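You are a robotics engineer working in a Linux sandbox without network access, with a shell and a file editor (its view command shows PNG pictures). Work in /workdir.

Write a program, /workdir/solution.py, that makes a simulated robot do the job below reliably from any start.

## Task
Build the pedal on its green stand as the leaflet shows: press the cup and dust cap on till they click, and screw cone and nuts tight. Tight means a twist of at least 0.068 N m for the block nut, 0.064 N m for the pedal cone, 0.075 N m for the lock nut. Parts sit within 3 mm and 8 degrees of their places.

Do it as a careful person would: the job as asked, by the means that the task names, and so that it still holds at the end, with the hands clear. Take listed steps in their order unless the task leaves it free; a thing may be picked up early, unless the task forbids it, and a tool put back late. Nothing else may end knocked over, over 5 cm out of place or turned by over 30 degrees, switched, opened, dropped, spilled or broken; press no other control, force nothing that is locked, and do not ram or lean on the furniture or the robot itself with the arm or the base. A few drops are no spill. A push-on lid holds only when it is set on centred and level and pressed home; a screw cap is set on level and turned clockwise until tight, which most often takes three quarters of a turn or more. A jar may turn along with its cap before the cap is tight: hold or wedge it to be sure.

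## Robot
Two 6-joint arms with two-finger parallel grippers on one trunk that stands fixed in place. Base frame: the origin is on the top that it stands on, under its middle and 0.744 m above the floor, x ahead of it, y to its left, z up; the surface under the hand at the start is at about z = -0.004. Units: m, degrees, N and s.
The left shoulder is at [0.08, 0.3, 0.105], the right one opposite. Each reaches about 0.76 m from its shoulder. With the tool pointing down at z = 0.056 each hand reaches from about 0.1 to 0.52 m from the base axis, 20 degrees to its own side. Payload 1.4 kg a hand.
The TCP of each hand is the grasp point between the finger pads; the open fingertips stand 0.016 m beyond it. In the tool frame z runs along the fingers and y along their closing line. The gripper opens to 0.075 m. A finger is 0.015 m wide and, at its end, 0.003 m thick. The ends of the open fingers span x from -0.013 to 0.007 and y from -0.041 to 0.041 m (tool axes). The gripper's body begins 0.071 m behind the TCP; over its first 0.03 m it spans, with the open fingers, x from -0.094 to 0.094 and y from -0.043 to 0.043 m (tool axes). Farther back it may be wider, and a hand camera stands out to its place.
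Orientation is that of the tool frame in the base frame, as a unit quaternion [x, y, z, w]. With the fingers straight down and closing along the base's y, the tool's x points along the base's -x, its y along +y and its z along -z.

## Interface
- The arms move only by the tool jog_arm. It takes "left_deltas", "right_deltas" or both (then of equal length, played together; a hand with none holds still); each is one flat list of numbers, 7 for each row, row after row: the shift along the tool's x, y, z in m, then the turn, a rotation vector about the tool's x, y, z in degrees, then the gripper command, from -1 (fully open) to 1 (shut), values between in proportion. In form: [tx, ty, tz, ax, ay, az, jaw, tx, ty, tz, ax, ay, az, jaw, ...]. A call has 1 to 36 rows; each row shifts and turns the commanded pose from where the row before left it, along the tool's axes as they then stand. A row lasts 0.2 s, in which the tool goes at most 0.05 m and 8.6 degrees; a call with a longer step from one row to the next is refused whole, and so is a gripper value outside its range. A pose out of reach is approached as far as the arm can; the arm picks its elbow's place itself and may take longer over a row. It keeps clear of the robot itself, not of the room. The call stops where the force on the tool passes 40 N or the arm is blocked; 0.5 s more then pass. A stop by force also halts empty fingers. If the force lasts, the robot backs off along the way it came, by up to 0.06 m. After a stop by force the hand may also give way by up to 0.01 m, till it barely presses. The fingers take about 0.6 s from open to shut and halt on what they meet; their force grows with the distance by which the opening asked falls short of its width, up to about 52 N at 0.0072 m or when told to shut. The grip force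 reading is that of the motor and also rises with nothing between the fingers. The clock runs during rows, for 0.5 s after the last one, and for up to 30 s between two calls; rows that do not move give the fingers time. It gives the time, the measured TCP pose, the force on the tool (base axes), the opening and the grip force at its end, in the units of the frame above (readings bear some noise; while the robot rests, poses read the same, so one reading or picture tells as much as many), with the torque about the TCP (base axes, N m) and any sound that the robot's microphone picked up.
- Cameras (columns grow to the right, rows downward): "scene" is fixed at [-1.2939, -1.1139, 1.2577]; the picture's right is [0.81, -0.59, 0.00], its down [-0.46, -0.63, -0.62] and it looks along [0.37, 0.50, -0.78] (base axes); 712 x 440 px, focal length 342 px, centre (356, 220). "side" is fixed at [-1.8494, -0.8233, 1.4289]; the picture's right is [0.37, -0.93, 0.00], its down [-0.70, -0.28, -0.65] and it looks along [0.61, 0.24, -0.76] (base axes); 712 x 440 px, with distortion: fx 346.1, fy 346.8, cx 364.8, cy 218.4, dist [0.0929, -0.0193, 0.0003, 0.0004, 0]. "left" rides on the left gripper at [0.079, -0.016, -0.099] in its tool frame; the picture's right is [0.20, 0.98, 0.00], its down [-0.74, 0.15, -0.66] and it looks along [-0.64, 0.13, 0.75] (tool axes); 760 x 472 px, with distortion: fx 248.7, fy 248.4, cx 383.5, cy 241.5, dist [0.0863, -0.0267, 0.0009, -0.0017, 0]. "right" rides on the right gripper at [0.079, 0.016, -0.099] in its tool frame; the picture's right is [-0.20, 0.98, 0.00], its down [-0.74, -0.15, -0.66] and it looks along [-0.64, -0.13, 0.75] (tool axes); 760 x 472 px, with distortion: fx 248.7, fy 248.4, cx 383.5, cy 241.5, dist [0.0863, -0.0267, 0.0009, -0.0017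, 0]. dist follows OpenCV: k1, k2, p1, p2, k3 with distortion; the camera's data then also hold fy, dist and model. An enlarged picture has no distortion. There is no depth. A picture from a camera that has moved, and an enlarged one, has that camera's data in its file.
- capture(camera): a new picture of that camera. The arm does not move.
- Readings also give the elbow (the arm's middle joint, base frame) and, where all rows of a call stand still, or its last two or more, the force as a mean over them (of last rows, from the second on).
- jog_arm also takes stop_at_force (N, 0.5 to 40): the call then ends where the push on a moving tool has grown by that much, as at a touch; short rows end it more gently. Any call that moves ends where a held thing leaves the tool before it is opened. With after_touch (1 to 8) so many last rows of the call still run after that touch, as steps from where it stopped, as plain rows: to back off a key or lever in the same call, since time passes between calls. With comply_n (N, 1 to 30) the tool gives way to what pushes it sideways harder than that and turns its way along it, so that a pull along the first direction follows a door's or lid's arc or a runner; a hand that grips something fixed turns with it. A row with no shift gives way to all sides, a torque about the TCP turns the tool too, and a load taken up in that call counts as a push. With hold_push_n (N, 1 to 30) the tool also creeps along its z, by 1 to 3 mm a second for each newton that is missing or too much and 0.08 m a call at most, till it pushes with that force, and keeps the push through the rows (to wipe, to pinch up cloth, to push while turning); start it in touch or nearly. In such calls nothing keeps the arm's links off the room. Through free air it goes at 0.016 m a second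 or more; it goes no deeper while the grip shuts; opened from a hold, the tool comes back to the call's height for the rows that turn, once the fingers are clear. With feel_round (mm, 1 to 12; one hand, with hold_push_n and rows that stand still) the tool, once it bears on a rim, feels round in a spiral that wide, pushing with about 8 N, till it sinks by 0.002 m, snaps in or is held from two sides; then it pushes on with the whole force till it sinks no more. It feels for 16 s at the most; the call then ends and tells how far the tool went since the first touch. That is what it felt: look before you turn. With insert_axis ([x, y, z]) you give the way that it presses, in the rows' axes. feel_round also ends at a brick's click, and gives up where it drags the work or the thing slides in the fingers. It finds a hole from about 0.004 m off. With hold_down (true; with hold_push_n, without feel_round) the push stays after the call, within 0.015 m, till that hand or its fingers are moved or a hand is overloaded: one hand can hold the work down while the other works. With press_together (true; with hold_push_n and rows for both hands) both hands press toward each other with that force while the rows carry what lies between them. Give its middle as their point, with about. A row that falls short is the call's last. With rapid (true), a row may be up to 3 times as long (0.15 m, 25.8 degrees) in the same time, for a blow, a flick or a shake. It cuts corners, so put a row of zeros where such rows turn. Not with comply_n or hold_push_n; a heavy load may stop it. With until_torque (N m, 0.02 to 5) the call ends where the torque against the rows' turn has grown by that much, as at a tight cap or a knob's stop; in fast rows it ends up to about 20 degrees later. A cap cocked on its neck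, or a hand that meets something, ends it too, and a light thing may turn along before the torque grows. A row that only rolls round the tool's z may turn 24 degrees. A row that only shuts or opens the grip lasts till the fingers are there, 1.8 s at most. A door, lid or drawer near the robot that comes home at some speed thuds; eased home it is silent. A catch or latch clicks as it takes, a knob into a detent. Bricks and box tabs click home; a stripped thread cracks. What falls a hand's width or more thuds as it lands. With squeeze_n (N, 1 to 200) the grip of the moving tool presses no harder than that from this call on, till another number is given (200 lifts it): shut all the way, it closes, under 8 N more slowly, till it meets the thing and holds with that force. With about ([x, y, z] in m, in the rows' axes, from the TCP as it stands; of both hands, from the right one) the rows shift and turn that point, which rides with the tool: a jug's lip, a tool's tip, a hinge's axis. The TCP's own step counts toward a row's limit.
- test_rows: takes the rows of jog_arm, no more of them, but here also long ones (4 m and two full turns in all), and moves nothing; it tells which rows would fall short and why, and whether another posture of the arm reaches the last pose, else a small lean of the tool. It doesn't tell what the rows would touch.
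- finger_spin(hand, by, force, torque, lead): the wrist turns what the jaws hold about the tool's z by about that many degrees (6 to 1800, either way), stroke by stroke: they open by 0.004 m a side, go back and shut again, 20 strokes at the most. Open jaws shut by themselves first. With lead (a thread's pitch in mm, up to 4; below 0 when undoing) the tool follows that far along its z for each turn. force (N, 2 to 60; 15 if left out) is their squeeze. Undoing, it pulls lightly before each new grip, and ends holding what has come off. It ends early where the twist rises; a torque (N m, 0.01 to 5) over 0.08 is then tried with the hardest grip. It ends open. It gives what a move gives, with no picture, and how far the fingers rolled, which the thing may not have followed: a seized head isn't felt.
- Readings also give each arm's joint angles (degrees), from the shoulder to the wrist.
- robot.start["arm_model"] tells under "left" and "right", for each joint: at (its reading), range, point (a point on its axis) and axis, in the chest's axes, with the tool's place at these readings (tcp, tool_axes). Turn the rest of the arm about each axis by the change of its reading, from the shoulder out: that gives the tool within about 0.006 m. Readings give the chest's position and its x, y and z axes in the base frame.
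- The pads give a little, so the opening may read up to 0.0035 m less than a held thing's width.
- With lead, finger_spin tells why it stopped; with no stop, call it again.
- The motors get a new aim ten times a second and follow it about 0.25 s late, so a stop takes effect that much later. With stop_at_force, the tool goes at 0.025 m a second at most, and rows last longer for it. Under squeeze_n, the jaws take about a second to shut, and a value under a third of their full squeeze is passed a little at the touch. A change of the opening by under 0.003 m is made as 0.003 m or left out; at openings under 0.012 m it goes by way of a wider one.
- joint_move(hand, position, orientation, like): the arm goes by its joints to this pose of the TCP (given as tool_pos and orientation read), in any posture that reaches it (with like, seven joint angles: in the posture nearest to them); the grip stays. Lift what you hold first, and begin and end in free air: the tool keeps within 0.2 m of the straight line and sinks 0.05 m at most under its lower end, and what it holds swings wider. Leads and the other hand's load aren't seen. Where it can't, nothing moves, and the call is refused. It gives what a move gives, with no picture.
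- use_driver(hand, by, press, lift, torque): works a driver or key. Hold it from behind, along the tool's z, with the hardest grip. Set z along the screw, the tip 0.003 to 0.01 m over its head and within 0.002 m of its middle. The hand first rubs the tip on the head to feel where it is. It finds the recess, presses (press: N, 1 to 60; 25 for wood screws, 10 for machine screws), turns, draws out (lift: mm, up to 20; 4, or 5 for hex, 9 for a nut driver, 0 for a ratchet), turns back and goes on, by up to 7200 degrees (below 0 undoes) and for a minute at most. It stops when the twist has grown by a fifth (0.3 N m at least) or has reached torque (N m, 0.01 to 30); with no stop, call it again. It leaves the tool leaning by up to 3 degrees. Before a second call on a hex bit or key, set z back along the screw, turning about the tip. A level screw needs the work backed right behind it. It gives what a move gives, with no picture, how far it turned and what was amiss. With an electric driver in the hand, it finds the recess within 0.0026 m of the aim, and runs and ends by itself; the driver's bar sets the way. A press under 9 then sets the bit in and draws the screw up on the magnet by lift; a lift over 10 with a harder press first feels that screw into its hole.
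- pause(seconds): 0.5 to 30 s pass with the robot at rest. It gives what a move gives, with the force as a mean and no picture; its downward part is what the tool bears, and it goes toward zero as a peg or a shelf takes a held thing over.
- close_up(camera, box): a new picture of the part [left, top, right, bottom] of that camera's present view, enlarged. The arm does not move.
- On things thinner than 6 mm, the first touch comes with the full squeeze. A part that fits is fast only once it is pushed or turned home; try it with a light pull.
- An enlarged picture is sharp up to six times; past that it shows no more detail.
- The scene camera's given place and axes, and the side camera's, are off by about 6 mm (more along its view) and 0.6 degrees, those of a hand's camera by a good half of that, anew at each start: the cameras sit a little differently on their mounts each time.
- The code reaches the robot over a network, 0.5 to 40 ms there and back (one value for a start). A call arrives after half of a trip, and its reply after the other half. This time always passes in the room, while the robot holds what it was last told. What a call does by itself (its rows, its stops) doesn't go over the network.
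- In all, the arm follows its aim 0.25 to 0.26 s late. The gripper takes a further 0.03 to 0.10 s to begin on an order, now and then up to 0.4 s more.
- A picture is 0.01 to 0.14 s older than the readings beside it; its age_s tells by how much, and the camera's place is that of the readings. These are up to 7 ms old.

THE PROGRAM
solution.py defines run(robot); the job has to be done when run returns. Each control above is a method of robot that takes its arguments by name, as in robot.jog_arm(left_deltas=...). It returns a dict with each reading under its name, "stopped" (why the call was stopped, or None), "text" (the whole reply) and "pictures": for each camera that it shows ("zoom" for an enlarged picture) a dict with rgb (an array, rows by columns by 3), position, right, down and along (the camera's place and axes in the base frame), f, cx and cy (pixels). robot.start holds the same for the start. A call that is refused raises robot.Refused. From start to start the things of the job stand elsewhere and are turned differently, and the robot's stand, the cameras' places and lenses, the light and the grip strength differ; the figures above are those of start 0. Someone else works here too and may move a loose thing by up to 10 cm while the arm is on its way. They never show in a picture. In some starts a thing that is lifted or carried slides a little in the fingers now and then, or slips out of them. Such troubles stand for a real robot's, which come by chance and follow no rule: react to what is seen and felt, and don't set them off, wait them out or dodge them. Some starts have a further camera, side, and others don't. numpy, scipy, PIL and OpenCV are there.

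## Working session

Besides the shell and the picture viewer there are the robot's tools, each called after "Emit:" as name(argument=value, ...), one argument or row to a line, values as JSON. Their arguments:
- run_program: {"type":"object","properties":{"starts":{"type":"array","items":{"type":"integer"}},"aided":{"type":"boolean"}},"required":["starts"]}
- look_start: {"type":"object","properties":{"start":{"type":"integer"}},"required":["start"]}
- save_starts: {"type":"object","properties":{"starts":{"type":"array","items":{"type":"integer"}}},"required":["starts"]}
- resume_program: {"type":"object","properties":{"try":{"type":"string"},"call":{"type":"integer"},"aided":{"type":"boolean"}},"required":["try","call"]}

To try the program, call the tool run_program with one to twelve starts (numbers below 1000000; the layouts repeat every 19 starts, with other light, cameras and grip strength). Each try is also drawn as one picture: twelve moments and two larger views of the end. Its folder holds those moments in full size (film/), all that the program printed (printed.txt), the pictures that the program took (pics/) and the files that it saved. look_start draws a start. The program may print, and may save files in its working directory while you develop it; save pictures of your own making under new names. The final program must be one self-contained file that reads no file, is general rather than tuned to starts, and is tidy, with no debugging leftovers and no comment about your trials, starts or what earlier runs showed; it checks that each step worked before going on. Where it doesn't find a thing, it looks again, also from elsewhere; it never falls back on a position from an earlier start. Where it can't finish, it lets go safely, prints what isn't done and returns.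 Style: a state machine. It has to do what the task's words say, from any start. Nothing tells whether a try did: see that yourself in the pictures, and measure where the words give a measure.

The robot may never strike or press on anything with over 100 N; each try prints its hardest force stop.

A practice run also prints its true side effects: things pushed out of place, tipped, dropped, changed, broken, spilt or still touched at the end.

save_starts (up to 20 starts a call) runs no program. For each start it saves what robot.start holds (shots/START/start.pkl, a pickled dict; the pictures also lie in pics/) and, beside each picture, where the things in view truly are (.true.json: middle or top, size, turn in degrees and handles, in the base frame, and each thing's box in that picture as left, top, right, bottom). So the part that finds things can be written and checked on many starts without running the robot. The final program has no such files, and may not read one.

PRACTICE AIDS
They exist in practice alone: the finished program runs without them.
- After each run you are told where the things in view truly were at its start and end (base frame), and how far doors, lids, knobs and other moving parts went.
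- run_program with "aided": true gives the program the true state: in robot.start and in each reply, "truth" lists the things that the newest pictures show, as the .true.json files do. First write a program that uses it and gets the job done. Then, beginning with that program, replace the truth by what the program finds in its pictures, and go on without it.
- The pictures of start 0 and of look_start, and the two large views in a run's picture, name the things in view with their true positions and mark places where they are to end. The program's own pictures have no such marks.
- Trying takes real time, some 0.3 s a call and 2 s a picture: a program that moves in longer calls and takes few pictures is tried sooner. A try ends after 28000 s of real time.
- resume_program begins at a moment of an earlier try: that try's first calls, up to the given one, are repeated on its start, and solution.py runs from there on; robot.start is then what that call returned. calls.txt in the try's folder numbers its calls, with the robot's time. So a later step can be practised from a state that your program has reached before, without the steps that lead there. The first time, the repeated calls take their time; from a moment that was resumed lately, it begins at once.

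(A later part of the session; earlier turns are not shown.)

```bash
cd /workdir; cat src/f_arm.py src/e_kin.py
```

```text
from e_kin import *


# ---------------------------------------------------------------- one arm

class Setback(Exception):
    """A step that did not work out and may be tried again."""


class Arm:
    """Moves one arm to true poses, in spite of its friction and of the flaws in its readings."""
    WIDEST = 75 * MM
    HIGH = np.array([0, -20, 80, 85, 90, 0]) * DEG
    PARKED = np.array([18, -20, 80, 85, 90, 0]) * DEG
    STEP_SCATTER = np.array([0.12, 0.25, 0.25, 0.15, 0.15, 0.15]) * DEG
    SLACK = spread(0.7 * MM, 0.12 * DEG)
    STIFFNESS = np.array([80, 80, 80, 10, 10, 10])
    LIMIT_MARGIN = 2 * DEG
    MOST_LAG = 3.5 * DEG

    def __init__(self, robot, side):
        self.robot, self.side = robot, side
        self.outward = 1 if side == "left" else -1
        self.told = self.drawn = self.real = Linkage(robot.start, side)
        self.sightings = []
        self.slack = np.zeros(6)
        self.travelled = 0.0
        self.lag = np.outer([-1, 1], [0.35, 0.6, 0.8, 0.9, 0.65, 0.65]) * DEG
        self.opening = self.WIDEST
        self.part = self.twin = self.way_out = None
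        self.sounds = []
        self._take(robot.start)
        self.aim, self.adrift = self.angles, True
        self.lens = robot.start["pictures"][side]
        self.told_eye = apply(inverse(self.hand), self.lens["position"])
        axes = Rotation.from_matrix(np.transpose([self.lens[k] for k in ("right", "down", "along")])).as_matrix()
        self.mount = pose(np.array([79, -16 * self.outward, -99]) * MM, self.hand[:3, :3].T @ axes)
        self.links = [Shape(50).lathe([(radius, -radius), (radius, norm(link) / MM + radius)])
                      for radius, link in zip(LINK_RADII, np.diff(self.told.points[1:5], axis=0))]

    def _take(self, reply):
        self.reply = reply
        self.angles = self.told.read(reply, self.side)
        self.width = reply[self.side + "_gripper_width"]
        self.sounds += [str(reply["heard"])] if reply.get("heard") else []

    # where it is

    @property
    def hand(self):
        return nudged(self.real.forward(self.angles), self.slack)

    @property
    def foot(self):
        return self.real.points[0]

    def reach(self, hand, seed=None):
        """The motor angles for a true pose of the hand, or None."""
        if seed is None:
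            seed = np.array([0, 20, 85, 45, 90, 0]) * DEG
            wrist = apply(hand, np.array([-44, 0, -166]) * MM)
            seed[0] = wrap(heading(self.real.forward(seed)[:3, 3] - self.foot) - heading(wrist - self.foot))
            seed[5] = -heading(self.real.forward(seed)[:3, :3].T @ hand[:3, 0])
        angles = self.real.solve(nudged(hand, -self.slack), seed)
        return angles if self.real.margin(angles) > self.LIMIT_MARGIN else None

    def hand_bodies(self, hand, width):
        fingers = [(shape, hand @ pose(EY * side * width / 2)) for side, shape in FINGERS.items()]
        return [*fingers, (PALM, hand), (CAMERA_CASE, hand @ self.mount)]

    def load(self, hand):
        return [(self.part.shape, hand @ self.part.frame)] if self.part else []

    def link_bodies(self, angles, linkage=None):
        points = (linkage or self.real).chain(angles)[1]
        return [(shape, pose(a, upright(b - a))) for shape, a, b in zip(self.links, points[1:], points[2:])]

    def bodies(self, angles=None):
        hand, angles = (self.hand, self.angles) if angles is None else (self.real.forward(angles), angles)
        return self.hand_bodies(hand, self.width) + self.link_bodies(angles) + self.load(hand)

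    def told_gap(self, angles, twin_angles, enough):
        """The gap between the arms as the robot itself reckons it. It cuts short any move that would close this gap."""
        return clearance(*(arm.hand_bodies(arm.told.forward(at), 0)[2:] + arm.link_bodies(at, arm.told)
                           for arm, at in ((self, angles), (self.twin, twin_angles))), enough)

    def allowed_beside(self, angles, twin_postures):
        return all(self.told_gap(angles, twin_angles, 11 * MM) >= 11 * MM for twin_angles in twin_postures)

    def learn(self, angles, camera, information):
        """Takes in where the camera truly is at these motor angles; information is that of its pose."""
        to_hand = lever((camera @ inverse(self.mount))[:3, 3] - camera[:3, 3])
        covariance = to_hand @ np.linalg.inv(information + np.eye(6)) @ to_hand.T + self.SLACK
        self.sightings.append((angles, camera, covariance))
        self.recalibrate()

    def recalibrate(self):
        self.real = self.drawn.calibrated([(angles, camera @ inverse(self.mount), covariance)
                                           for angles, camera, covariance in self.sightings])
        self.slack = np.zeros(6)

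    # moving

    def steps(self, path):
        """The shifts and turns, in the tool's axes, that take the commanded pose along the motor angles of path."""
        frames = [self.told.forward(angles) for angles in (self.aim, *path)]
        return np.array([difference(inverse(a) @ b, HERE) for a, b in itertools.pairwise(frames)]) / np.repeat([1, DEG], 3)

    def allows(self, path):
        """Whether the robot would follow the path without giving way to its own body."""
        steps = self.steps(path[::-1][::len(path) // 36 + 1][::-1])
        rows = np.c_[steps, np.zeros(len(steps))].ravel().tolist()
        text = self.robot.test_rows(**{self.side + "_deltas": rows})["text"]  # DEV
        if "every row" not in text: trace("  !! test_rows", text[-200:], path[-1] / DEG)  # DEV
        return "would meet" not in text  # DEV
        return "would meet" not in self.robot.test_rows(**{self.side + "_deltas": rows})["text"]

    def command(self, aims, openings=None, **options):
        """Sends the motors through aims, a row or more for each. Tells why the call stopped early, if it did."""
        rows = []
        for aim, opening in zip(aims, [self.opening] * len(aims) if openings is None else openings):
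            aim = np.clip(aim, self.told.limits[:, 0] + 0.5 * DEG, self.told.limits[:, 1] - 0.5 * DEG)
            for count in itertools.count(1):
                steps = self.steps(np.linspace(self.aim, aim, count + 1)[1:])
                if (np.linalg.norm(steps.reshape(-1, 2, 3), axis=2) < (48 * MM, 8.3)).all():
                    break
            jaw = np.clip(1 - 2 * opening / self.WIDEST, -1, 1)
            rows += [[*step, jaw] for step in steps]
            self.travelled += sweep(aim - self.aim) + 0.1 * MM
            self.aim, self.opening = aim, opening
        for first in range(0, len(rows), 36):
            deltas = {self.side + "_deltas": np.ravel(rows[first:first + 36]).tolist()}
            self._take(self.robot.jog_arm(**deltas, **options))
            if self.reply["stopped"]:
                self.twin._take(self.reply)
                for arm in (self, self.twin):
                    arm.aim, arm.adrift = arm.angles, True
                return self.reply["stopped"]
        return None

    def leading(self, path):
        """Aims that lead each joint along path by the lag that its friction causes, and each joint's last way."""
        aims, way = [], np.zeros(6)
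        for before, angles in zip([self.angles, *path], path):
            way = np.clip(way + (angles - before) / (0.04 * DEG), -1, 1)
            aims.append(angles + (self.lag[0] * (1 - way) + self.lag[1] * (1 + way)) / 2)
        return aims, way

    def drive(self, path, free=True):
        """Goes through the motor angles of path; in free air it learns the joints' lag from where it ends."""
        aims, way = self.leading(path)
        brisk = sweep(path[-1] - [self.angles, *path][-2]) > 15 * MM
        stopped = self.command(aims + aims[-1:] * (3 if brisk and free else 1))
        if stopped:
            raise Setback(f"the {self.side} arm was stopped: {stopped}")
        if free and np.abs(self.aim - self.angles).max() > self.MOST_LAG:
            self.rest()
            if np.abs(self.aim - self.angles).max() > self.MOST_LAG:
                trace("  short", self.aim / DEG, self.angles / DEG)  # DEV
                self.aim, self.adrift = self.angles, True
                raise Setback(f"the {self.side} arm has fallen short")
        lag = self.aim - self.angles
        for joint in np.nonzero(free & (np.abs(way) == 1) & (np.abs(lag) < 2.2 * DEG))[0]:
            row = int(way[joint] > 0)
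            self.lag[row, joint] += np.clip(0.2 * (lag[joint] - self.lag[row, joint]), -0.07 * DEG, 0.07 * DEG)

    def line(self, start, end, seed, pace):
        """Motor angles that take the hand straight from start to end by pace a row, or None."""
        twist, path = difference(end, start), []
        count = int(max(norm(twist[:3]), 0.15 * norm(twist[3:])) / pace) + 1
        for k in range(1, count + 1):
            path.append(self.reach(nudged(start, twist * k / count), path[-1] if path else seed))
            if path[-1] is None:
                return None
        return path

    def glide(self, hand, pace=10 * MM, free=True):
        path = self.line(self.hand, hand, self.angles, pace)
        if path is None or free and sweep(path[-1] - self.angles) > 25 * MM and not self.allows(path):
            raise Setback(f"the {self.side} arm cannot reach")
        self.drive(path, free)

    def nudge(self, hand, point, weights, free=True):
        """One small move toward a pose, by those joints that spoil least with their scatter at the point."""
        carry = weights @ lever(point - self.hand[:3, 3])
        error, effects = carry @ difference(hand, self.hand), carry @ self.real.jacobian(self.angles)[1]
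        choices = []
        for used in itertools.product((0, 1), repeat=6):
            columns = effects * used
            step = np.linalg.solve(columns.T @ columns + 1e-5 * np.eye(6), columns.T @ error)
            if any(used):
                choices.append((norm(columns @ step - error) ** 2 + norm(columns * self.STEP_SCATTER) ** 2, step))
        self.drive([self.angles + min(choices, key=lambda choice: choice[0])[1]], free)

    def miss(self, hand, point, weights):
        return norm(weights @ lever(point - self.hand[:3, 3]) @ difference(hand, self.hand))

    def settle(self, hand, point, weights, tolerance, tries=6):
        for _ in range(tries):
            if self.miss(hand, point, weights) < tolerance:
                break
            self.nudge(hand, point, weights)

    def rest(self):
        self._take(self.robot.pause(seconds=0.5))

    def let_go(self, opening):
        """Eases the joints, so that the hand does not spring aside, and opens the fingers."""
        eased = self.leading([self.angles])[0][0]
        self.command([eased] * 3, [self.opening, opening, opening])

    def back_out(self):
        """Leaves a tight place along the straight way by which the hand came in."""
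        if self.way_out:
            way, end = self.way_out
            lengths = np.arange((end - self.hand[:3, 3]) @ way, 0, -4 * MM)
            path = next(filter(None, (self.line(self.hand, shifted(self.hand, length * way), self.angles, 8 * MM)
                                      for length in lengths)), None)
            if path:
                self.drive(path, free=False)
            self.way_out = None

    def take_bearings(self):
        """In free air, makes the robot's commanded pose agree with the aim that is kept here."""
        if self.adrift:
            frame = self.told.forward(self.aim)
            with contextlib.suppress(self.robot.Refused):
                self._take(self.robot.joint_move(hand=self.side, position=frame[:3, 3].tolist(),
                                                 orientation=Rotation.from_matrix(frame[:3, :3]).as_quat().tolist(),
                                                 like=np.insert(self.aim / DEG, 2, 0).tolist()))
                self.adrift = False

    def set_opening(self, opening, **options):
        if opening != self.opening or options:
            self.command([self.aim] * 2, [opening] * 2, **options)

    def holds(self, width):
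        return -4 * MM < self.width - width < 0.16 * width + 0.5 * MM

    # seeing

    def camera(self, hand=None, blockers=()):
        hand = self.hand if hand is None else hand
        return Camera(self.lens, hand @ self.mount, [*self.hand_bodies(hand, self.width)[:3], *blockers])

    def faces(self, points):
        camera = self.camera()
        return camera.inside(camera.project(points)).any() and norm(points.mean(axis=0) - camera.eye) < 0.33

    def _picture(self, points, border):
        if points is None:
            return self.robot.capture(camera=self.side)["pictures"][self.side]
        camera = self.camera()
        pixels = np.clip(camera.project(points), 0, camera.size)
        low, high = pixels.min(axis=0), pixels.max(axis=0)
        size = camera.size * np.clip(((high - low + 2 * border) / camera.size).max(), 1 / 6, 0.7)
        corner = np.clip((low + high - size) / 2, 0, camera.size - size)
        return self.robot.close_up(camera=self.side, box=[int(v) for v in (*corner, *(corner + size))])["pictures"]["zoom"]

    def look(self, points=None, blockers=(), border=12):
        """A picture with the arm at rest, enlarged around the points if any are given."""
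        for _ in range(3):
            picture = self._picture(points, border)
            if norm(apply(self.told.forward(self.angles), self.told_eye) - picture["position"]) < 0.6 * MM:
                break
            trace("   crept", (apply(self.told.forward(self.angles), self.told_eye) - picture["position"]) / MM)  # DEV
            self.rest()
        camera = self.camera(blockers=blockers)
        return View(picture, camera.frame, camera.blockers)
from d_view import *


# ---------------------------------------------------------------- kinematics

def sweep(change):
    """About how far any part of an arm goes at most when its joints turn by change."""
    return float(np.abs(change) @ (0.45, 0.45, 0.35, 0.22, 0.17, 0.14))


def stepped(route, pace):
    """The joint angles along a route, in steps that sweep no more than pace."""
    return [angles for start, end in itertools.pairwise(route)
            for angles in np.linspace(start, end, int(np.ceil(sweep(end - start) / pace)) + 1)[1:]] or route[-1:]


class Linkage:
    """One arm's joints as the robot's model gives them. Angles in radians."""
    JOINTS = [0, 1, 3, 4, 5, 6]
    BALANCE = np.array([1, 1, 1, 0.25, 0.25, 0.25])

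    def __init__(self, start, side):
        model = start["arm_model"][side]
        chest = pose(start["chest position"], Rotation.from_matrix(np.transpose(start["chest axes"])).as_matrix())
        self.rest = np.array(model["at"])[self.JOINTS] * DEG
        self.limits = np.array(model["range"])[self.JOINTS] * DEG
        self.points = apply(chest, np.array(model["point"])[self.JOINTS])
        self.axes = unit(np.array(model["axis"])[self.JOINTS]) @ chest[:3, :3].T
        self.tool = chest @ pose(model["tcp"], Rotation.from_matrix(np.transpose(model["tool_axes"])).as_matrix())

    def chain(self, angles):
        """The tool's pose, a point on each joint's axis, and how each link has turned from its rest."""
        turns, points, shift = [np.eye(3)], np.empty((6, 3)), np.zeros(3)
        for i in range(6):
            points[i] = turns[i] @ self.points[i] + shift
            turns.append(turns[i] @ rotation(self.axes[i] * (angles[i] - self.rest[i])))
            shift = points[i] - turns[-1] @ self.points[i]
        return pose(shift, turns[-1]) @ self.tool, points, np.array(turns)

    def forward(self, angles):
        return self.chain(angles)[0]

    def jacobian(self, angles):
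        tool, points, turns = self.chain(angles)
        axes = np.einsum("ijk,ik->ij", turns[:6], self.axes)
        return tool, np.vstack([np.cross(axes, tool[:3, 3] - points).T, axes.T])

    def solve(self, goal, seed):
        """Joint angles near seed for a tool pose, whatever the joints' limits; None if the arm is too short."""
        angles = np.array(seed, float)
        for _ in range(25):
            tool, jacobian = self.jacobian(angles)
            error, jacobian = difference(goal, tool) * self.BALANCE, jacobian * self.BALANCE[:, None]
            if norm(error) < 1e-5:
                return angles
            step = np.linalg.solve(jacobian.T @ jacobian + 1e-5 * np.eye(6), jacobian.T @ error)
            angles += step * min(1.0, 0.5 / np.abs(step).max())
        return None

    def margin(self, angles):
        if angles is None:
            return -np.pi
        return float(min((angles - self.limits[:, 0]).min(), (self.limits[:, 1] - angles).min()))

    def read(self, reply, side):
        """The motors' angles, from the joint readings and the finer reading of the tool's pose together."""
        angles = np.array(reply[side + "_joint angles"])[self.JOINTS] * DEG
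        told = pose(reply[side + "_tool_pos"], Rotation.from_quat(reply[side + "_orientation"]).as_matrix())
        tool, jacobian = self.jacobian(angles)
        weight = np.repeat([1 / (0.1 * MM), 1 / (0.06 * DEG)], 3)
        jacobian = jacobian * weight[:, None]
        return angles + np.linalg.solve(jacobian.T @ jacobian + np.eye(6) / (0.06 * DEG) ** 2,
                                        jacobian.T @ (weight * difference(told, tool)))

    def bent(self, flaws, frame=HERE):
        """A copy that stands at frame and is nudged by one row of flaws at each joint and at the tool."""
        result = copy.deepcopy(self)
        for i, pivot in enumerate([*self.points, self.tool[:3, 3]]):
            frame = frame @ nudged(pose(pivot), flaws[i]) @ pose(-pivot)
            if i < 6:
                result.points[i], result.axes[i] = apply(frame, pivot), frame[:3, :3] @ self.axes[i]
        result.tool = frame @ self.tool
        return result

    def likely_flaws(self):
        """The covariance of the flaws of a light arm."""
        blocks = [spread(20 * MM, np.array([1.5, 1.5, 4]) * DEG)]
        for link, axis in zip(np.diff(self.points, axis=0), self.axes[1:]):
            blocks.append(spread(0.5 * MM, 0.6 * DEG) + block_diag(np.outer(link, link) * 0.02 ** 2,
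                                                                   np.outer(axis, axis) * (2.2 * DEG) ** 2))
        return block_diag(*blocks, spread(3 * MM, 0.5 * DEG))

    def calibrated(self, sightings):
        """The bent copy that best explains the sightings: (motor angles, true tool pose, its covariance)."""
        prior, flaws = np.linalg.inv(self.likely_flaws()), np.zeros((7, 6))
        for _ in range(5):
            linkage, normal, pull = self.bent(flaws), prior.copy(), -prior @ flaws.ravel()
            for angles, seen, covariance in sightings:
                tool, points, turns = linkage.chain(angles)
                rows = np.hstack([lever(tool[:3, 3] - pivot) @ np.kron(np.eye(2), turn)
                                  for pivot, turn in zip([*points, tool[:3, 3]], turns)])
                weighted = np.linalg.solve(covariance, rows).T
                normal += weighted @ rows
                pull += weighted @ difference(seen, tool)
            flaws = flaws + np.linalg.solve(normal, pull).reshape(7, 6)
        return self.bent(flaws)
```

```bash
cd /workdir; cat src/h_cell.py
```

```text
from g_find import *


# ---------------------------------------------------------------- the workplace

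class Cell:
    """Both arms and all that they must keep clear of. Poses are in the board's frame, whose origin is under the stand."""
    BERTH = 20 * MM
    STAND_POINTS = np.array([(0, 0, 165), (55, 40, 19), (55, -40, 19), (-55, 40, 19), (-55, -40, 19)]) * MM
    POSTURE_RANGE = (-25, -30, 40, 10, 45, -100), (100, 60, 140, 85, 135, 100)

    def __init__(self, robot):
        self.arms = [Arm(robot, "left"), Arm(robot, "right")]
        self.arms[0].twin, self.arms[1].twin = self.arms[::-1]
        self.board = HERE
        self.backdrop = []
        self.parts = [Part(step.kind) for step in STEPS]
        self.random = np.random.default_rng(0)
        self.postures = self.random.uniform(*self.POSTURE_RANGE, (12000, 6)) * DEG
        self.setbacks = 0
        self._hands = {}

    @property
    def floor(self):
        return [(TABLE, self.board), (BOARD, self.board)]

    @property
    def furniture(self):
        """The leaflet, the wall behind it, and the robot's pole, which stands between the arms' feet."""
        left, right = (arm.foot for arm in self.arms)
        axes = rotation(EZ * (heading(left - right) - np.pi / 2))
        told_middle = np.mean([arm.told.points[0] for arm in self.arms], axis=0)
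        return [*self.backdrop, (POLE, pose((left + right) / 2 - axes @ told_middle, axes))]

    def peg(self, step):
        return self.board @ pose(np.array(step.peg) * MM)

    def small_things(self, without=()):
        """The stand, the parts that no hand holds, and the bare pegs."""
        lying = [part for part in self.parts if part.frame is not None and part.holder is None]
        pegs = [pose(self.peg(step)[:3, 3] * (1, 1, 0)) for step in STEPS]
        return [(STAND, HERE), *((part.shape, part.frame) for part in lying if part not in without),
                *((PEG, peg) for peg in pegs if all(norm(part.frame[:2, 3] - peg[:2, 3]) > 12 * MM for part in lying))]

    def things(self, without=()):
        return self.floor + self.furniture + self.small_things(without)

    def heard(self, *words):
        return any(word in sound for arm in self.arms for sound in arm.sounds for word in words)

    def hush(self):
        for arm in self.arms:
            arm.sounds.clear()

    def hands(self, arm):
        """The hand's pose in each of the sample postures."""
        if arm not in self._hands:
            self._hands[arm] = np.array([arm.real.forward(angles) for angles in self.postures])
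        return self._hands[arm]

    def room(self, arm, angles, enough, also=()):
        """The room, up to enough, that an arm has to the known things, and over the height of any loose thing."""
        frame, links = arm.real.forward(angles), arm.link_bodies(angles)
        hand = arm.hand_bodies(frame, arm.width) + arm.load(frame)
        obstacles = [*self.things(), *arm.twin.bodies(), *also]
        half = clearance(links, obstacles, arm.told_gap(angles, arm.twin.angles, enough / 2))
        return np.array([clearance(hand, [*obstacles, links[0]], 2 * half), clearance(hand, [(CLUTTER, HERE)], enough)])

    def passable(self, arm, route):
        ends = [(angles, self.room(arm, angles, self.BERTH)) for angles in (route[0], route[-1])]
        for angles in self.random.permutation(stepped(route, 15 * MM)):
            needed = np.min([room - 2 * MM + 0.06 * sweep(angles - at) for at, room in ends], axis=0)
            if (self.room(arm, angles, self.BERTH) < np.minimum(needed, self.BERTH)).any():
                return False
        return True

    def routes(self, arm, goal):
        """Ways through joint space from where the arm is to goal: the shorter ones first, or after a setback the higher."""
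        def rising(angles, lift, share, scatter=0.0):
            lifted = angles - np.eye(6)[1] * lift * DEG
            return [angles, lifted, lifted + share * np.r_[0, (arm.HIGH - lifted)[1:]] + self.random.normal(0, scatter, 6)]

        shares = [(0, 0), (0.25, 0), (0, 0.25), (0.25, 0.25), (0.6, 0.25), (0.25, 0.6), (0.6, 0.6), (1, 1)]
        for (first, second), lift in itertools.product(shares[::-1] if self.setbacks % 2 else shares, (0, 6)):
            yield rising(arm.angles, lift, first) + rising(goal, lift, second)[::-1]
        for _ in range(200):
            out, back = (rising(end, self.random.uniform(0, 8), self.random.random(), 10 * DEG) for end in (arm.angles, goal))
            if all(arm.real.margin(angles) > arm.LIMIT_MARGIN for angles in (out[-1], back[-1])):
                yield out + back[::-1]

    def go_to_any(self, arm, goals):
        """Takes the arm to the first of a few goals to which there is a free way, and tells whether there was one."""
        for goal in itertools.islice(goals, 6):
            for route in itertools.islice((route for route in self.routes(arm, goal) if self.passable(arm, route)), 5):
                path = stepped(route, 45 * MM)
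                if arm.allows(path):
                    arm.take_bearings()
                    arm.slack = np.zeros(6)
                    arm.drive(path)
                    arm.take_bearings()
                    return True
        return False

    def travel(self, arm, goal):
        if not self.go_to_any(arm, [goal]):
            raise Setback(f"the {arm.side} arm has no free way")

    def make_room(self, descent, swing=0.0):
        """Parks the other arm out of the way of a descent, and of a swing of the hand to either side at its end."""
        hands = [turned(descent.grip.hand(descent.place), EZ * side * swing, descent.place[:3, 3]) for side in (-1, 1)]
        ends = [descent.arm.reach(hand, descent.below) for hand in hands]
        self.park(descent.arm.twin, [descent.above, descent.below, *(angles for angles in ends if angles is not None)])

    def enter(self, descent):
        """Takes an arm to the start of a descent, and notes that as its way out."""
        arm = descent.arm
        self.travel(arm, descent.above)
        arm.way_out = descent.way, arm.hand[:3, 3]

    def viewpoints(self, arm, points, cost, blockers, berth=1.5 * BERTH, also=()):
        """Free postures from which the arm's camera sees the points, by the cost of the camera's offset from them."""
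        cameras = self.hands(arm) @ arm.mount
        offsets = cameras[:, :3, 3] - np.mean(points, axis=0)
        x, y, z = np.einsum("ijk,ij->ki", cameras[:, :3, :3], -offsets)
        ahead = np.nonzero((np.abs(x) < 0.75 * z) & (y > -0.7 * z) & (y < 0.1 * z))[0]
        for angles in self.postures[ahead[np.argsort(cost(offsets[ahead], self.postures[ahead]))]]:
            if arm.camera(arm.real.forward(angles), blockers).sees(points, 15).all() \
                    and self.room(arm, angles, berth, also).min() >= berth:
                yield angles

    def look(self, arm, points=None, without=(), **options):
        """A picture in which all but the shapes and parts in without count as standing in the way."""
        blockers = [body for body in self.things(without) + arm.twin.bodies() if body[0] not in without]
        return arm.look(points, blockers, **options)

    # getting to know the place

    def raise_arms(self):
        self._hands.clear()
        for arm in self.arms:
            arm.real = arm.told
            if arm.command([np.r_[np.clip(arm.angles[0], 0, arm.PARKED[0]), arm.HIGH[1:]]]):
                raise Setback(f"the {arm.side} arm cannot rise")
            arm.take_bearings()

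    def glances(self, arm):
        """Pictures from high up, turning farther toward the middle each time."""
        for swing, roll in ((15, -45), (40, 0), (45, -40), (70, 0), (10, 0)):
            whim = self.random.uniform(-3, 3, 6) * (2, 1, 1, 0, 2, 3) * min(self.setbacks, 2)
            arm.drive([arm.HIGH + (whim + (swing, 0, 0, 0, 0, roll)) * DEG])
            yield arm.look()

    def find_board(self):
        """Sets the board's frame, with y toward the leaflet, and places both arms in it."""
        half_turn, board = pose(axes=rotation(EZ * np.pi)), None
        for arm in self.arms:
            seen = []
            for view in self.glances(arm):
                fit = find_stand(view)
                if fit.score > 0.48:
                    stand = fit_edges([view], [(STAND, HERE), (BOARD, HERE)], fit.frame, spread(20 * MM, 6 * DEG)).frame
                    board = levelled(stand) if board is None else board
                    stand = stand if stand[:3, 0] @ board[:3, 0] > 0 else stand @ half_turn
                    seen.append((arm.angles, view.moved(inverse(stand))))
                if len(seen) == 2:
                    break
            if not seen:
                raise Setback(f"the {arm.side} camera does not find the stand")
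            if arm is self.arms[0]:
                leaflet = find_leaflet([view for _, view in seen])
                if leaflet.score < 0.4:
                    raise Setback("the leaflet is not found")
                turn = HERE if leaflet.frame[1, 3] > 0 else half_turn
                board, seen = board @ turn, [(angles, view.moved(turn)) for angles, view in seen]
                self.backdrop = [(LEAFLET, turn @ leaflet.frame), (WALL, HERE)]
            arm.drawn, arm.sightings = arm.told.bent(np.zeros((7, 6)), inverse(board)), []
            for angles, view in seen:
                arm.learn(angles, view.frame, np.linalg.inv(spread(3 * MM, 0.4 * DEG)))
            arm.drive([arm.PARKED])

    def sight_stand(self, arm, reach):
        """A picture of the stand, which may show up to the angle reach off its place, and the stand's fit in it."""
        built = [part for part in self.parts if part.step and part.kind in (BLOCK, PLATE)]
        view = self.look(arm, STAND.corners, [STAND, BOARD, TABLE, *built], border=reach * arm.lens["f"])
        guesses = [turned(HERE, unit(STAND.middle - view.eye) * roll, STAND.middle) for roll in np.linspace(-reach, reach, 5)]
        bodies = [(STAND, HERE), *((part.shape, part.frame) for part in built)]
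        fit = best_fit(view, bodies, guesses, reach * view.focal[0], lambda f: spread(50 * MM, 20 * DEG))
        trace("  sight", view.n, arm.side, round(fit.score, 2), (difference(inverse(fit.frame) @ arm.hand, arm.hand) / np.repeat([MM, DEG], 3)).round(1))  # DEV
        return view, fit

    def follow_stand(self):
        """Looks whether the stand has moved on the board, and takes the frame of all poses along with it."""
        def cost(offsets, postures):
            known = np.min([np.linalg.norm(postures - angles, axis=1) for angles, _, _ in arm.sightings], axis=0)
            return 8 * np.abs(np.linalg.norm(offsets, axis=1) - 0.25) + known + 0.35 * np.linalg.norm(postures - arm.angles, axis=1)

        arm = min(self.arms, key=lambda arm: (arm.part is not None, norm(arm.hand[:2, 3])))
        self.park(arm.twin)
        for attempt in range(3):
            postures = self.viewpoints(arm, self.STAND_POINTS, cost, self.furniture + arm.twin.bodies())
            if not self.go_to_any(arm, itertools.islice(postures, attempt, None)):
                return
            near = self.sight_stand(arm, 5 * DEG)[1]
            fit = near if near.score > 0.4 else find_stand(arm.look())
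            moved = pose(apply(fit.frame, 0.1 * EZ) * (1, 1, 0), rotation(EZ * wrap(heading(fit.frame[:3, 0]), np.pi)))
            trace("  stand moved", fit.score, difference(moved, HERE) / np.repeat([MM, DEG], 3))  # DEV
            if fit.score > 0.4 and norm(difference(moved, HERE) / np.repeat([2.5 * MM, 0.7 * DEG], 3)) > 1:
                self.move_frame(inverse(moved))
            elif fit is near:
                return

    def move_frame(self, change):
        self.board, self.backdrop = change @ self.board, placed(self.backdrop, change)
        for part in self.parts:
            if part.frame is not None and not (part.step or part.holder):
                part.frame = change @ part.frame
        for arm in self.arms:
            arm.drawn = arm.drawn.bent(np.zeros((7, 6)), change)
            arm.sightings = [(angles, change @ camera, covariance) for angles, camera, covariance in arm.sightings]
            arm.recalibrate()
        self._hands.clear()

    def calibrate(self, arm):
        """Views the stand from postures that differ as much as they can."""
        def cost(offsets, postures):
            novelty = np.min([np.linalg.norm(postures - angles, axis=1) for angles, _, _ in arm.sightings], axis=0)
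            away = np.linalg.norm(postures - arm.angles, axis=1)
            return 8 * np.abs(np.linalg.norm(offsets, axis=1) - distance) - np.minimum(novelty, 1.2) + 0.35 * away

        for distance in np.r_[0.36, 0.33, 0.3, [0.25] * 8]:
            berth = self.BERTH * np.interp(len(arm.sightings), (2, 6), (3.5, 1.5))
            blockers = self.furniture + arm.twin.bodies()
            if self.go_to_any(arm, self.viewpoints(arm, self.STAND_POINTS, cost, blockers, berth)):
                view, fit = self.sight_stand(arm, np.interp(len(arm.sightings), (2, 6), (7, 3)) * DEG)
                if fit.score > 0.48:
                    arm.learn(arm.angles, inverse(fit.frame) @ view.frame, lever(-view.eye).T @ fit.info @ lever(-view.eye))
        mount = find_mount(arm)
        if len(arm.sightings) < 9 or mount is None:
            raise Setback(f"the {arm.side} arm's camera has not seen enough")
        arm.mount = mount
        arm.recalibrate()
        del self._hands[arm]

    def park(self, arm, twin_postures=()):
        """Puts an arm up, and swings it aside if the other arm needs the room in one of its postures to come."""
        worker = [body for angles in twin_postures for body in arm.twin.bodies(angles)]
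        goals = [np.r_[swing * DEG, arm.PARKED[1:]] for swing in (0, -25, -50, 45, 70)]
        goals = [arm.PARKED, *(goal for goal in goals if clearance(arm.bodies(goal), self.furniture, 50 * MM) >= 50 * MM)]
        goals.sort(key=lambda goal: -clearance(arm.bodies(goal), worker, 80 * MM))
        if sweep(arm.angles - goals[0]) > 50 * MM and not self.go_to_any(arm, goals):
            raise Setback(f"the {arm.side} arm has no free way")
```

```bash
cd /workdir; ls -d runs/024*; cat dev/st dev/sc dev/lg; cat dev/rec.py; grep -n "short" runs/024*/log.txt | cut -c1-220
```

```text
runs/024_start19
runs/024_start20
runs/024_start22
runs/024_start24
runs/024_start25
runs/024_start26
runs/024_start28
runs/024_start30
runs/024_start33
runs/024_start34
runs/024_start37
runs/024_start51
#!/usr/bin/env python3
"""st RUN..: one line per step: states with their durations, setbacks, sounds"""
import sys,re,glob
for pat in sys.argv[1:]:
  for d in sorted(glob.glob('/workdir/runs/'+pat)):
    print('#',d.split('/')[-1]); out='';t0=None;seen=set();L=open(d+'/log.txt').read().split('\n');last=''
    for i,l in enumerate(L):
        m=re.match(r'\[(\d+) (\d+)s (\d+)w (\d+)c p(\d+)\] (.*)',l)
        if m:
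            t=int(m[2]); w=m[6]; last=l.split(']')[0]+']'
            if t0 is not None: out+='%d'%(t-t0); t0=None
            if w.startswith('== NEXT'): print(w[13:],out,last); out=''
            elif w.startswith('== DECIDE'): pass
            elif w.startswith('=='): out+=' '+w.split()[1].lower()[:5]; t0=t
            else: out+=' <%s p%s>'%(re.sub(r"SETBACK \w+ |Setback\(|\)$|'",'',w)[:75],m[5])
        elif l.startswith('  !!'): out+='!'+('snap' if 'snap' in l else 'thud' if 'thud' in l else 'left' if 'left the tool' in l else l[5:70])+' '
        elif l.startswith('SIM'): out+='{%s}'%l[4:22]
        elif re.match(r'[\w.]*(Error|error|Refused|StopIt)',l) and l not in seen: seen.add(l); print('\n'.join(x[:170] for x in L[i-7:i+1] if '^^' not in x))
    print(out[:600],last)
#!/bin/bash
# sc RUN: one line per stroke
awk '/^  at /{gsub(/[\[\]]/," "); z=$4; y=$9} /^  shut/{printf "\nz%.1f y%d | %d w%.1f g%d :",z,y,$2,$3*1000,$4} /^  turned/{printf " %.1f/%d/%d",$3*1000,$4,$5*100} /!!|==|turning|pressing/{printf "\n%s",substr($0,1,150)}' /workdir/runs/$1/log.txt; echo
#!/bin/bash
# lg RUN [grep -v pattern]: compact log
grep -v "${2:-^$}" /workdir/runs/$1/log.txt | sed -E 's/in hand.*//; s/ +/ /g; s/\[ /[/g; s/ \]/]/g; s/([0-9]\.[0-9])[0-9]( |\])/\1\2/g; s/ left / l /; s/ right / r /'
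import pickle,time,os,traceback
np.set_printoptions(precision=2,suppress=True,linewidth=170)
JOB=[None]; COUNT=[0]
class Stop(BaseException): pass
def _wrap():
    look=Arm.look
    def logged(self,points=None,*a,**k):
        v=look(self,points,*a,**k); c=JOB[0].cell; v.n=self.robot.pics-1
        e=dict(n=v.n,side=self.side,frame=v.frame,hand=self.hand,width=self.width,angles=self.angles,clock=self.reply['clock'],pic=dict(f=v.focal[0],fy=v.focal[1],cx=v.centre[0]+.5,cy=v.centre[1]+.5,dist=v.dist),truth=self.robot.truth,call=self.robot.calls,arms=[(a.hand,a.width,a.mount,a.real.chain(a.angles)[1]) for a in c.arms],parts=[(p.kind.name,None if p.frame is None else p.place,bool(p.holder)) for p in c.parts])
        with open('views.pkl','ab') as f: pickle.dump(e,f)
        return v
    Arm.look=logged
_wrap()
class Spy:
    def __init__(s,robot): s.r=robot; s.start=robot.start; s.Refused=robot.Refused; s.truth=robot.start.get('truth'); s.calls=s.pics=0; s.clock=0; s.t0=time.time()
    def __getattr__(s,n):
        def call(**k):
            if time.time()-s.t0>globals().get('WALL_LIMIT',9000) or s.clock>globals().get('SIM_LIMIT',1e9): raise Stop
            r=getattr(s.r,n)(**k); s.calls+=1; s.pics+=n in('capture','close_up'); s.clock=r.get('clock',s.clock)
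            if r.get('pictures'): s.truth=r.get('truth')
            odd={k:v for k,v in r.items() if k in('heard','stopped') and v}
            if odd: trace('  !!',s.calls,n,odd)
            return r
        return call
def note(*a): r=JOB[0].cell.arms[0].robot; trace('[%d %.0fs %.0fw %.0fc p%d]'%(r.calls,r.clock,time.time()-r.t0,time.process_time(),r.pics),*a)
def watch(job,state,trouble=None):
    if trouble is not None:
        note('SETBACK',state.name,repr(trouble))
        if not isinstance(trouble,Setback): trace(traceback.format_exc())
    else:
        if state is State.DECIDE: checkpoint(job)
        note('==',state.name,job.steps[0].kind.name if job.steps else '')
class _P(pickle.Pickler):
    def persistent_id(s,o):
        if isinstance(o,Spy): return 'robot'
        if isinstance(o,Step): return 'STEPS[%d]'%STEPS.index(o)
        if isinstance(o,Band): return repr(o)
        if isinstance(o,State): return 'State.'+o.name
        if isinstance(o,(Shape,Kind)):
            for k,v in globals().items():
                if v is o and k.isupper(): return k
        if isinstance(o,type) and globals().get(o.__name__) is o and o.__module__==Arm.__module__: return o.__name__
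def checkpoint(job):
    c=job.cell; keep=c._hands,c.postures,job.planner.postures; c._hands={}; c.postures=job.planner.postures=None
    for a in c.arms: a.reply={k:v for k,v in a.reply.items() if k not in('pictures','truth')}; a.lens={**a.lens,'rgb':np.zeros((472,760,0))}
    with open('ck%d.pkl'%c.arms[0].robot.calls,'wb') as f: _P(f).dump(job)
    c._hands,c.postures,job.planner.postures=keep
def unpack(data,robot):
    import io
    class U(pickle.Unpickler):
        def persistent_load(s,k): return robot if k=='robot' else eval(k)
    job=U(io.BytesIO(data)).load(); r=np.random.default_rng(0)
    job.cell.postures=r.uniform(*Cell.POSTURE_RANGE,(12000,6))*DEG; job.planner.postures=r.uniform(*Planner.MEETING_RANGE,(15000,6))*DEG
    if 'furniture' in job.cell.__dict__: job.cell.backdrop=job.cell.__dict__['furniture'][:2]
    return job
def tweak(job,robot): pass
def run(robot):
    import base64,zlib
    robot=Spy(robot)
    if 'CK' in globals(): job=unpack(zlib.decompress(base64.b64decode(CK)),robot); job.first=State.DECIDE; robot.calls=CKCALL
    else: job=Job(robot)
    JOB[0]=job; job.troubles=Exception; tweak(job,robot)
    try: job.run()
    except Stop: note('TIME UP'); print('dev limit at',job.steps[0].kind.name)
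    note('END')
runs/024_start19/log.txt:411:  !! test_rows he arm would meet the robot's body; short by 0.008 m and 2.0 degrees; no clear posture reaches the last pose from here; it does with the tool turned by [-24.0, 3.0, -17.0] degr
runs/024_start22/log.txt:1332:  short [ 17.5  -21.15  78.06  86.99  90.9    1.07] [ 17.95 -22.05  82.31  83.78  90.49   0.95]
runs/024_start22/log.txt:1333:[1910 2956s 6575w 513c p528] SETBACK PICK Setback('the left arm has fallen short')
runs/024_start22/log.txt:1607:  short [ 34.75  12.99  76.82  81.51 108.09  56.28] [ 35.34   9.83  80.34  79.8  106.85  56.53]
runs/024_start22/log.txt:1608:[2276 3462s 7774w 568c p613] SETBACK FIX Setback('the left arm has fallen short')
runs/024_start22/log.txt:1618:  !! test_rows left hand would fall short: row 1 (row 1: joint 4 at its end (1 is at the shoulder); short by 0.01 m and 2.0 degrees; another posture of the arm reaches the last pose) [32.04 
runs/024_start26/log.txt:571:  short [ 28.77  11.14  83.34  82.03  67.77 -73.67] [ 28.82   8.34  87.25  80.44  68.18 -73.46]
runs/024_start26/log.txt:572:[829 1114s 2362w 166c p239] SETBACK FIX Setback('the left arm has fallen short')
runs/024_start26/log.txt:836:  short [ 45.74 -28.56 136.47  11.81  97.12  10.39] [ 46.47 -28.86 135.63  15.83  99.57  10.62]
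runs/024_start26/log.txt:837:[1156 1521s 3719w 205c p309] SETBACK PUT_ON Setback('the left arm has fallen short')
runs/024_start26/log.txt:1749:  !! test_rows left hand would fall short: row 2, 3, 4, 5, 6, 7, 8, 9, 10, 11, 12 (row 2: the arm would meet the other arm; short by 0.011 m and 2.0 degrees; another posture of the arm reach
runs/024_start26/log.txt:1750:  !! test_rows left hand would fall short: row 2, 3, 4, 5, 6, 7, 8, 9, 10, 11, 12, 13, 14 (row 2: the arm would meet the other arm; short by 0.011 m and 4.0 degrees; another posture of the a
runs/024_start26/log.txt:1751:  !! test_rows left hand would fall short: row 2, 3, 4, 5, 6, 7 (row 2: the arm would meet the other arm; short by 0.005 m and 1.0 degrees; another posture of the arm reaches the last pose) 
runs/024_start26/log.txt:1752:  !! test_rows left hand would fall short: row 2, 3, 4, 5, 6, 7, 8, 9, 10, 11, 12 (row 2: the arm would meet the other arm; short by 0.022 m and 3.0 degrees; another posture of the arm reach
runs/024_start26/log.txt:1753:  !! test_rows left hand would fall short: row 1, 2, 3, 4, 5, 6 (row 1: the arm would meet the other arm; short by 0.006 m and 1.0 degrees; another posture of the arm reaches the last pose) 
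runs/024_start26/log.txt:1754:  !! test_rows uld fall short: row 2, 3, 4, 5, 6, 7, 8, 9, 10, 11, 12, 13, 14, 15, 16, 17 (row 2: the arm would meet the other arm; short by 0.007 m and 3.0 degrees; another posture of the a
runs/024_start26/log.txt:1755:  !! test_rows left hand would fall short: row 2, 3, 4, 5, 6, 7, 8, 9, 10, 11 (row 2: the arm would meet the other arm; short by 0.011 m and 4.0 degrees; another posture of the arm reaches t
runs/024_start26/log.txt:1756:  !! test_rows d would fall short: row 2, 3, 4, 5, 6, 7, 8, 9, 10, 11, 12, 13, 14, 15, 16 (row 2: the arm would meet the other arm; short by 0.003 m and 2.0 degrees; another posture of the a
runs/024_start26/log.txt:1757:  !! test_rows fall short: row 2, 3, 4, 5, 6, 7, 8, 9, 10, 11, 12, 13, 14, 15, 16, 17, 18 (row 2: the arm would meet the other arm; short by 0.022 m and 3.0 degrees; another posture of the a
runs/024_start26/log.txt:1758:  !! test_rows 2, 3, 4, 5, 6, 7, 8, 9, 10, 11, 12, 13, 14, 15, 16, 17, 18, 19, 20, 21, 22 (row 1: the arm would meet the other arm; short by 0.005 m and 1.0 degrees; another posture of the a
runs/024_start26/log.txt:1759:  !! test_rows left hand would fall short: row 2, 3, 4, 5 (row 2: the arm would meet the other arm; short by 0.011 m and 4.0 degrees; another posture of the arm reaches the last pose) [75.14
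runs/024_start26/log.txt:1760:  !! test_rows left hand would fall short: row 4, 5, 6, 7, 8 (row 4: the arm would meet the other arm; short by 0.006 m and 4.0 degrees; another posture of the arm reaches the last pose) [75
runs/024_start26/log.txt:1761:  !! test_rows left hand would fall short: row 2, 3, 4, 5, 6, 7, 8, 9, 10 (row 2: the arm would meet the other arm; short by 0.022 m and 3.0 degrees; another posture of the arm reaches the l
runs/024_start26/log.txt:1763:  !! test_rows left hand would fall short: row 2, 3, 4, 5, 6, 7 (row 2: the arm would meet the other arm; short by 0.011 m and 4.0 degrees; another posture of the arm reaches the last pose) 
runs/024_start26/log.txt:1764:  !! test_rows left hand would fall short: row 3, 4, 5 (row 3: the arm would meet the other arm; short by 0.006 m and 2.0 degrees; another posture of the arm reaches the last pose) [ 62.82  
runs/024_start26/log.txt:1765:  !! test_rows row 2, 3, 4, 5, 6, 7, 8, 9, 10, 11, 12, 13, 14, 15, 16, 17, 18, 19, 20, 21 (row 2: the arm would meet the other arm; short by 0.022 m and 3.0 degrees; another posture of the a
runs/024_start26/log.txt:1766:  !! test_rows left hand would fall short: row 2, 3, 4, 5, 6, 7, 8, 9, 10, 23, 24, 25 (row 2: the arm would meet the other arm; short by 0.01 m and 2.0 degrees; another posture of the arm re
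runs/024_start26/log.txt:1767:  !! test_rows left hand would fall short: row 2, 3, 4, 5, 6, 7, 8, 9, 10, 11, 12 (row 2: the arm would meet the other arm; short by 0.011 m and 2.0 degrees; another posture of the arm reach
runs/024_start26/log.txt:1768:  !! test_rows left hand would fall short: row 2, 3, 4, 5, 6, 7, 8, 9, 10, 11, 12, 13, 14 (row 2: the arm would meet the other arm; short by 0.011 m and 4.0 degrees; another posture of the a
runs/024_start26/log.txt:1769:  !! test_rows left hand would fall short: row 2, 3, 4, 5, 6, 7 (row 2: the arm would meet the other arm; short by 0.005 m and 1.0 degrees; another posture of the arm reaches the last pose) 
runs/024_start26/log.txt:1770:  !! test_rows left hand would fall short: row 2, 3, 4, 5, 6, 7, 8, 9, 10, 11, 12 (row 2: the arm would meet the other arm; short by 0.022 m and 3.0 degrees; another posture of the arm reach
runs/024_start26/log.txt:1771:  !! test_rows 10, 11, 12, 13, 14, 15, 16, 17, 22, 23, 24, 25, 26, 27, 28, 29, 30, 31, 32 (row 1: the arm would meet the other arm; short by 0.009 m and 1.0 degrees; another posture of the a
runs/024_start26/log.txt:1772:  !! test_rows left hand would fall short: row 2, 3, 4, 5 (row 2: the arm would meet the other arm; short by 0.011 m and 4.0 degrees; another posture of the arm reaches the last pose) [75.14
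runs/024_start26/log.txt:1773:  !! test_rows left hand would fall short: row 4, 5, 6, 7, 8 (row 4: the arm would meet the other arm; short by 0.006 m and 4.0 degrees; another posture of the arm reaches the last pose) [75
runs/024_start26/log.txt:1774:  !! test_rows left hand would fall short: row 2, 3, 4, 5, 6, 7, 8, 9, 10 (row 2: the arm would meet the other arm; short by 0.022 m and 3.0 degrees; another posture of the arm reaches the l
runs/024_start26/log.txt:1775:  !! test_rows left hand would fall short: row 1, 2, 3, 4, 5, 6, 7, 8 (row 1: the arm would meet the other arm; short by 0.022 m and 3.0 degrees; another posture of the arm reaches the last 
runs/024_start26/log.txt:1777:  !! test_rows left hand would fall short: row 2, 3, 4, 5, 6, 7, 8, 9, 10, 11, 12 (row 2: the arm would meet the other arm; short by 0.011 m and 2.0 degrees; another posture of the arm reach
runs/024_start26/log.txt:1778:  !! test_rows left hand would fall short: row 2, 3, 4, 5, 6, 7, 8, 9, 10, 11, 12, 13, 14 (row 2: the arm would meet the other arm; short by 0.011 m and 4.0 degrees; another posture of the a
runs/024_start26/log.txt:1779:  !! test_rows left hand would fall short: row 2, 3, 4, 5, 6, 7 (row 2: the arm would meet the other arm; short by 0.005 m and 1.0 degrees; another posture of the arm reaches the last pose) 
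runs/024_start26/log.txt:1780:  !! test_rows left hand would fall short: row 2, 3, 4, 5, 6, 7, 8, 9, 10, 11, 12 (row 2: the arm would meet the other arm; short by 0.022 m and 3.0 degrees; another posture of the arm reach
runs/024_start26/log.txt:1781:  !! test_rows left hand would fall short: row 2, 3, 4, 5, 6, 7, 8, 9 (row 2: the arm would meet the other arm; short by 0.022 m and 3.0 degrees; another posture of the arm reaches the last 
runs/024_start26/log.txt:1782:  !! test_rows left hand would fall short: row 2, 3, 4, 5 (row 2: the arm would meet the other arm; short by 0.011 m and 4.0 degrees; another posture of the arm reaches the last pose) [75.14
runs/024_start26/log.txt:1783:  !! test_rows left hand would fall short: row 4, 5, 6, 7, 8 (row 4: the arm would meet the other arm; short by 0.006 m and 4.0 degrees; another posture of the arm reaches the last pose) [75
runs/024_start26/log.txt:1784:  !! test_rows left hand would fall short: row 2, 3, 4, 5, 6, 7, 8, 9, 10 (row 2: the arm would meet the other arm; short by 0.022 m and 3.0 degrees; another posture of the arm reaches the l
runs/024_start26/log.txt:1785:  !! test_rows left hand would fall short: row 2, 3, 4, 5, 11 (row 2: the arm would meet the other arm; short by 0.011 m and 4.0 degrees; another posture of the arm reaches the last pose) [8
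runs/024_start28/log.txt:655:  short [ 47.21  27.58  60.39  85.35 102.43  64.5 ] [ 46.82  24.6   64.47  83.1  101.64  64.21]
runs/024_start28/log.txt:656:[921 1276s 2912w 172c p251] SETBACK FIX Setback('the left arm has fallen short')
runs/024_start28/log.txt:1595:  short [ 69.31  15.92  74.43  76.41 124.39 -23.52] [ 68.93  13.79  78.09  75.65 123.24 -23.09]
runs/024_start28/log.txt:1596:[2227 3425s 6573w 568c p639] SETBACK RECOVER Setback('the left arm has fallen short')
runs/024_start30/log.txt:479:  short [25.47 21.17 61.01 83.49 92.54  1.34] [25.83 18.78 65.92 82.02 92.17  1.19]
runs/024_start30/log.txt:480:[764 986s 1917w 146c p217] SETBACK FIX Setback('the left arm has fallen short')
runs/024_start30/log.txt:556:  short [25.09 20.81 61.52 82.98 93.18  3.38] [25.21 18.72 65.94 81.69 92.43  2.71]
runs/024_start30/log.txt:557:[858 1134s 2396w 156c p232] SETBACK FIX Setback('the left arm has fallen short')
runs/024_start30/log.txt:1004:  short [ 36.58  13.49  79.02  82.4  109.92  69.65] [ 35.91  12.56  81.36  78.58 113.28  64.83]
runs/024_start30/log.txt:1005:[1390 1920s 4668w 221c p345] SETBACK FIX Setback('the left arm has fallen short')
runs/024_start30/log.txt:1061:  short [ 34.47  14.17  78.94  83.55 111.86  75.43] [ 34.12  12.99  80.48  81.51 112.01  71.72]
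runs/024_start30/log.txt:1062:[1454 2014s 4903w 230c p357] SETBACK FIX Setback('the left arm has fallen short')
runs/024_start34/log.txt:890:  short [ 44.5    4.33  90.61  74.47 108.56  55.27] [ 44.62   6.59  87.03  77.09 109.47  55.52]
runs/024_start34/log.txt:891:[1240 1686s 3564w 190c p333] SETBACK FIX Setback('the left arm has fallen short')
runs/024_start37/log.txt:273:  !! test_rows : the arm would meet the other arm; short by 0.009 m and 2.0 degrees; no clear posture reaches the last pose from here; it does with the tool turned by [-2.0, -15.0, -1.0] degr
runs/024_start37/log.txt:274:  !! test_rows : the arm would meet the other arm; short by 0.015 m and 4.0 degrees; no clear posture reaches the last pose from here; it does with the tool turned by [-2.0, -15.0, -1.0] degr
runs/024_start37/log.txt:275:  !! test_rows : the arm would meet the other arm; short by 0.009 m and 2.0 degrees; no clear posture reaches the last pose from here; it does with the tool turned by [-2.0, -15.0, -1.0] degr
runs/024_start37/log.txt:276:  !! test_rows : the arm would meet the other arm; short by 0.015 m and 4.0 degrees; no clear posture reaches the last pose from here; it does with the tool turned by [-2.0, -15.0, -1.0] degr
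runs/024_start37/log.txt:277:  !! test_rows 3: the arm would meet the other arm; short by 0.01 m and 2.0 degrees; no clear posture reaches the last pose from here; it does with the tool turned by [-2.0, -15.0, -1.0] degr
```

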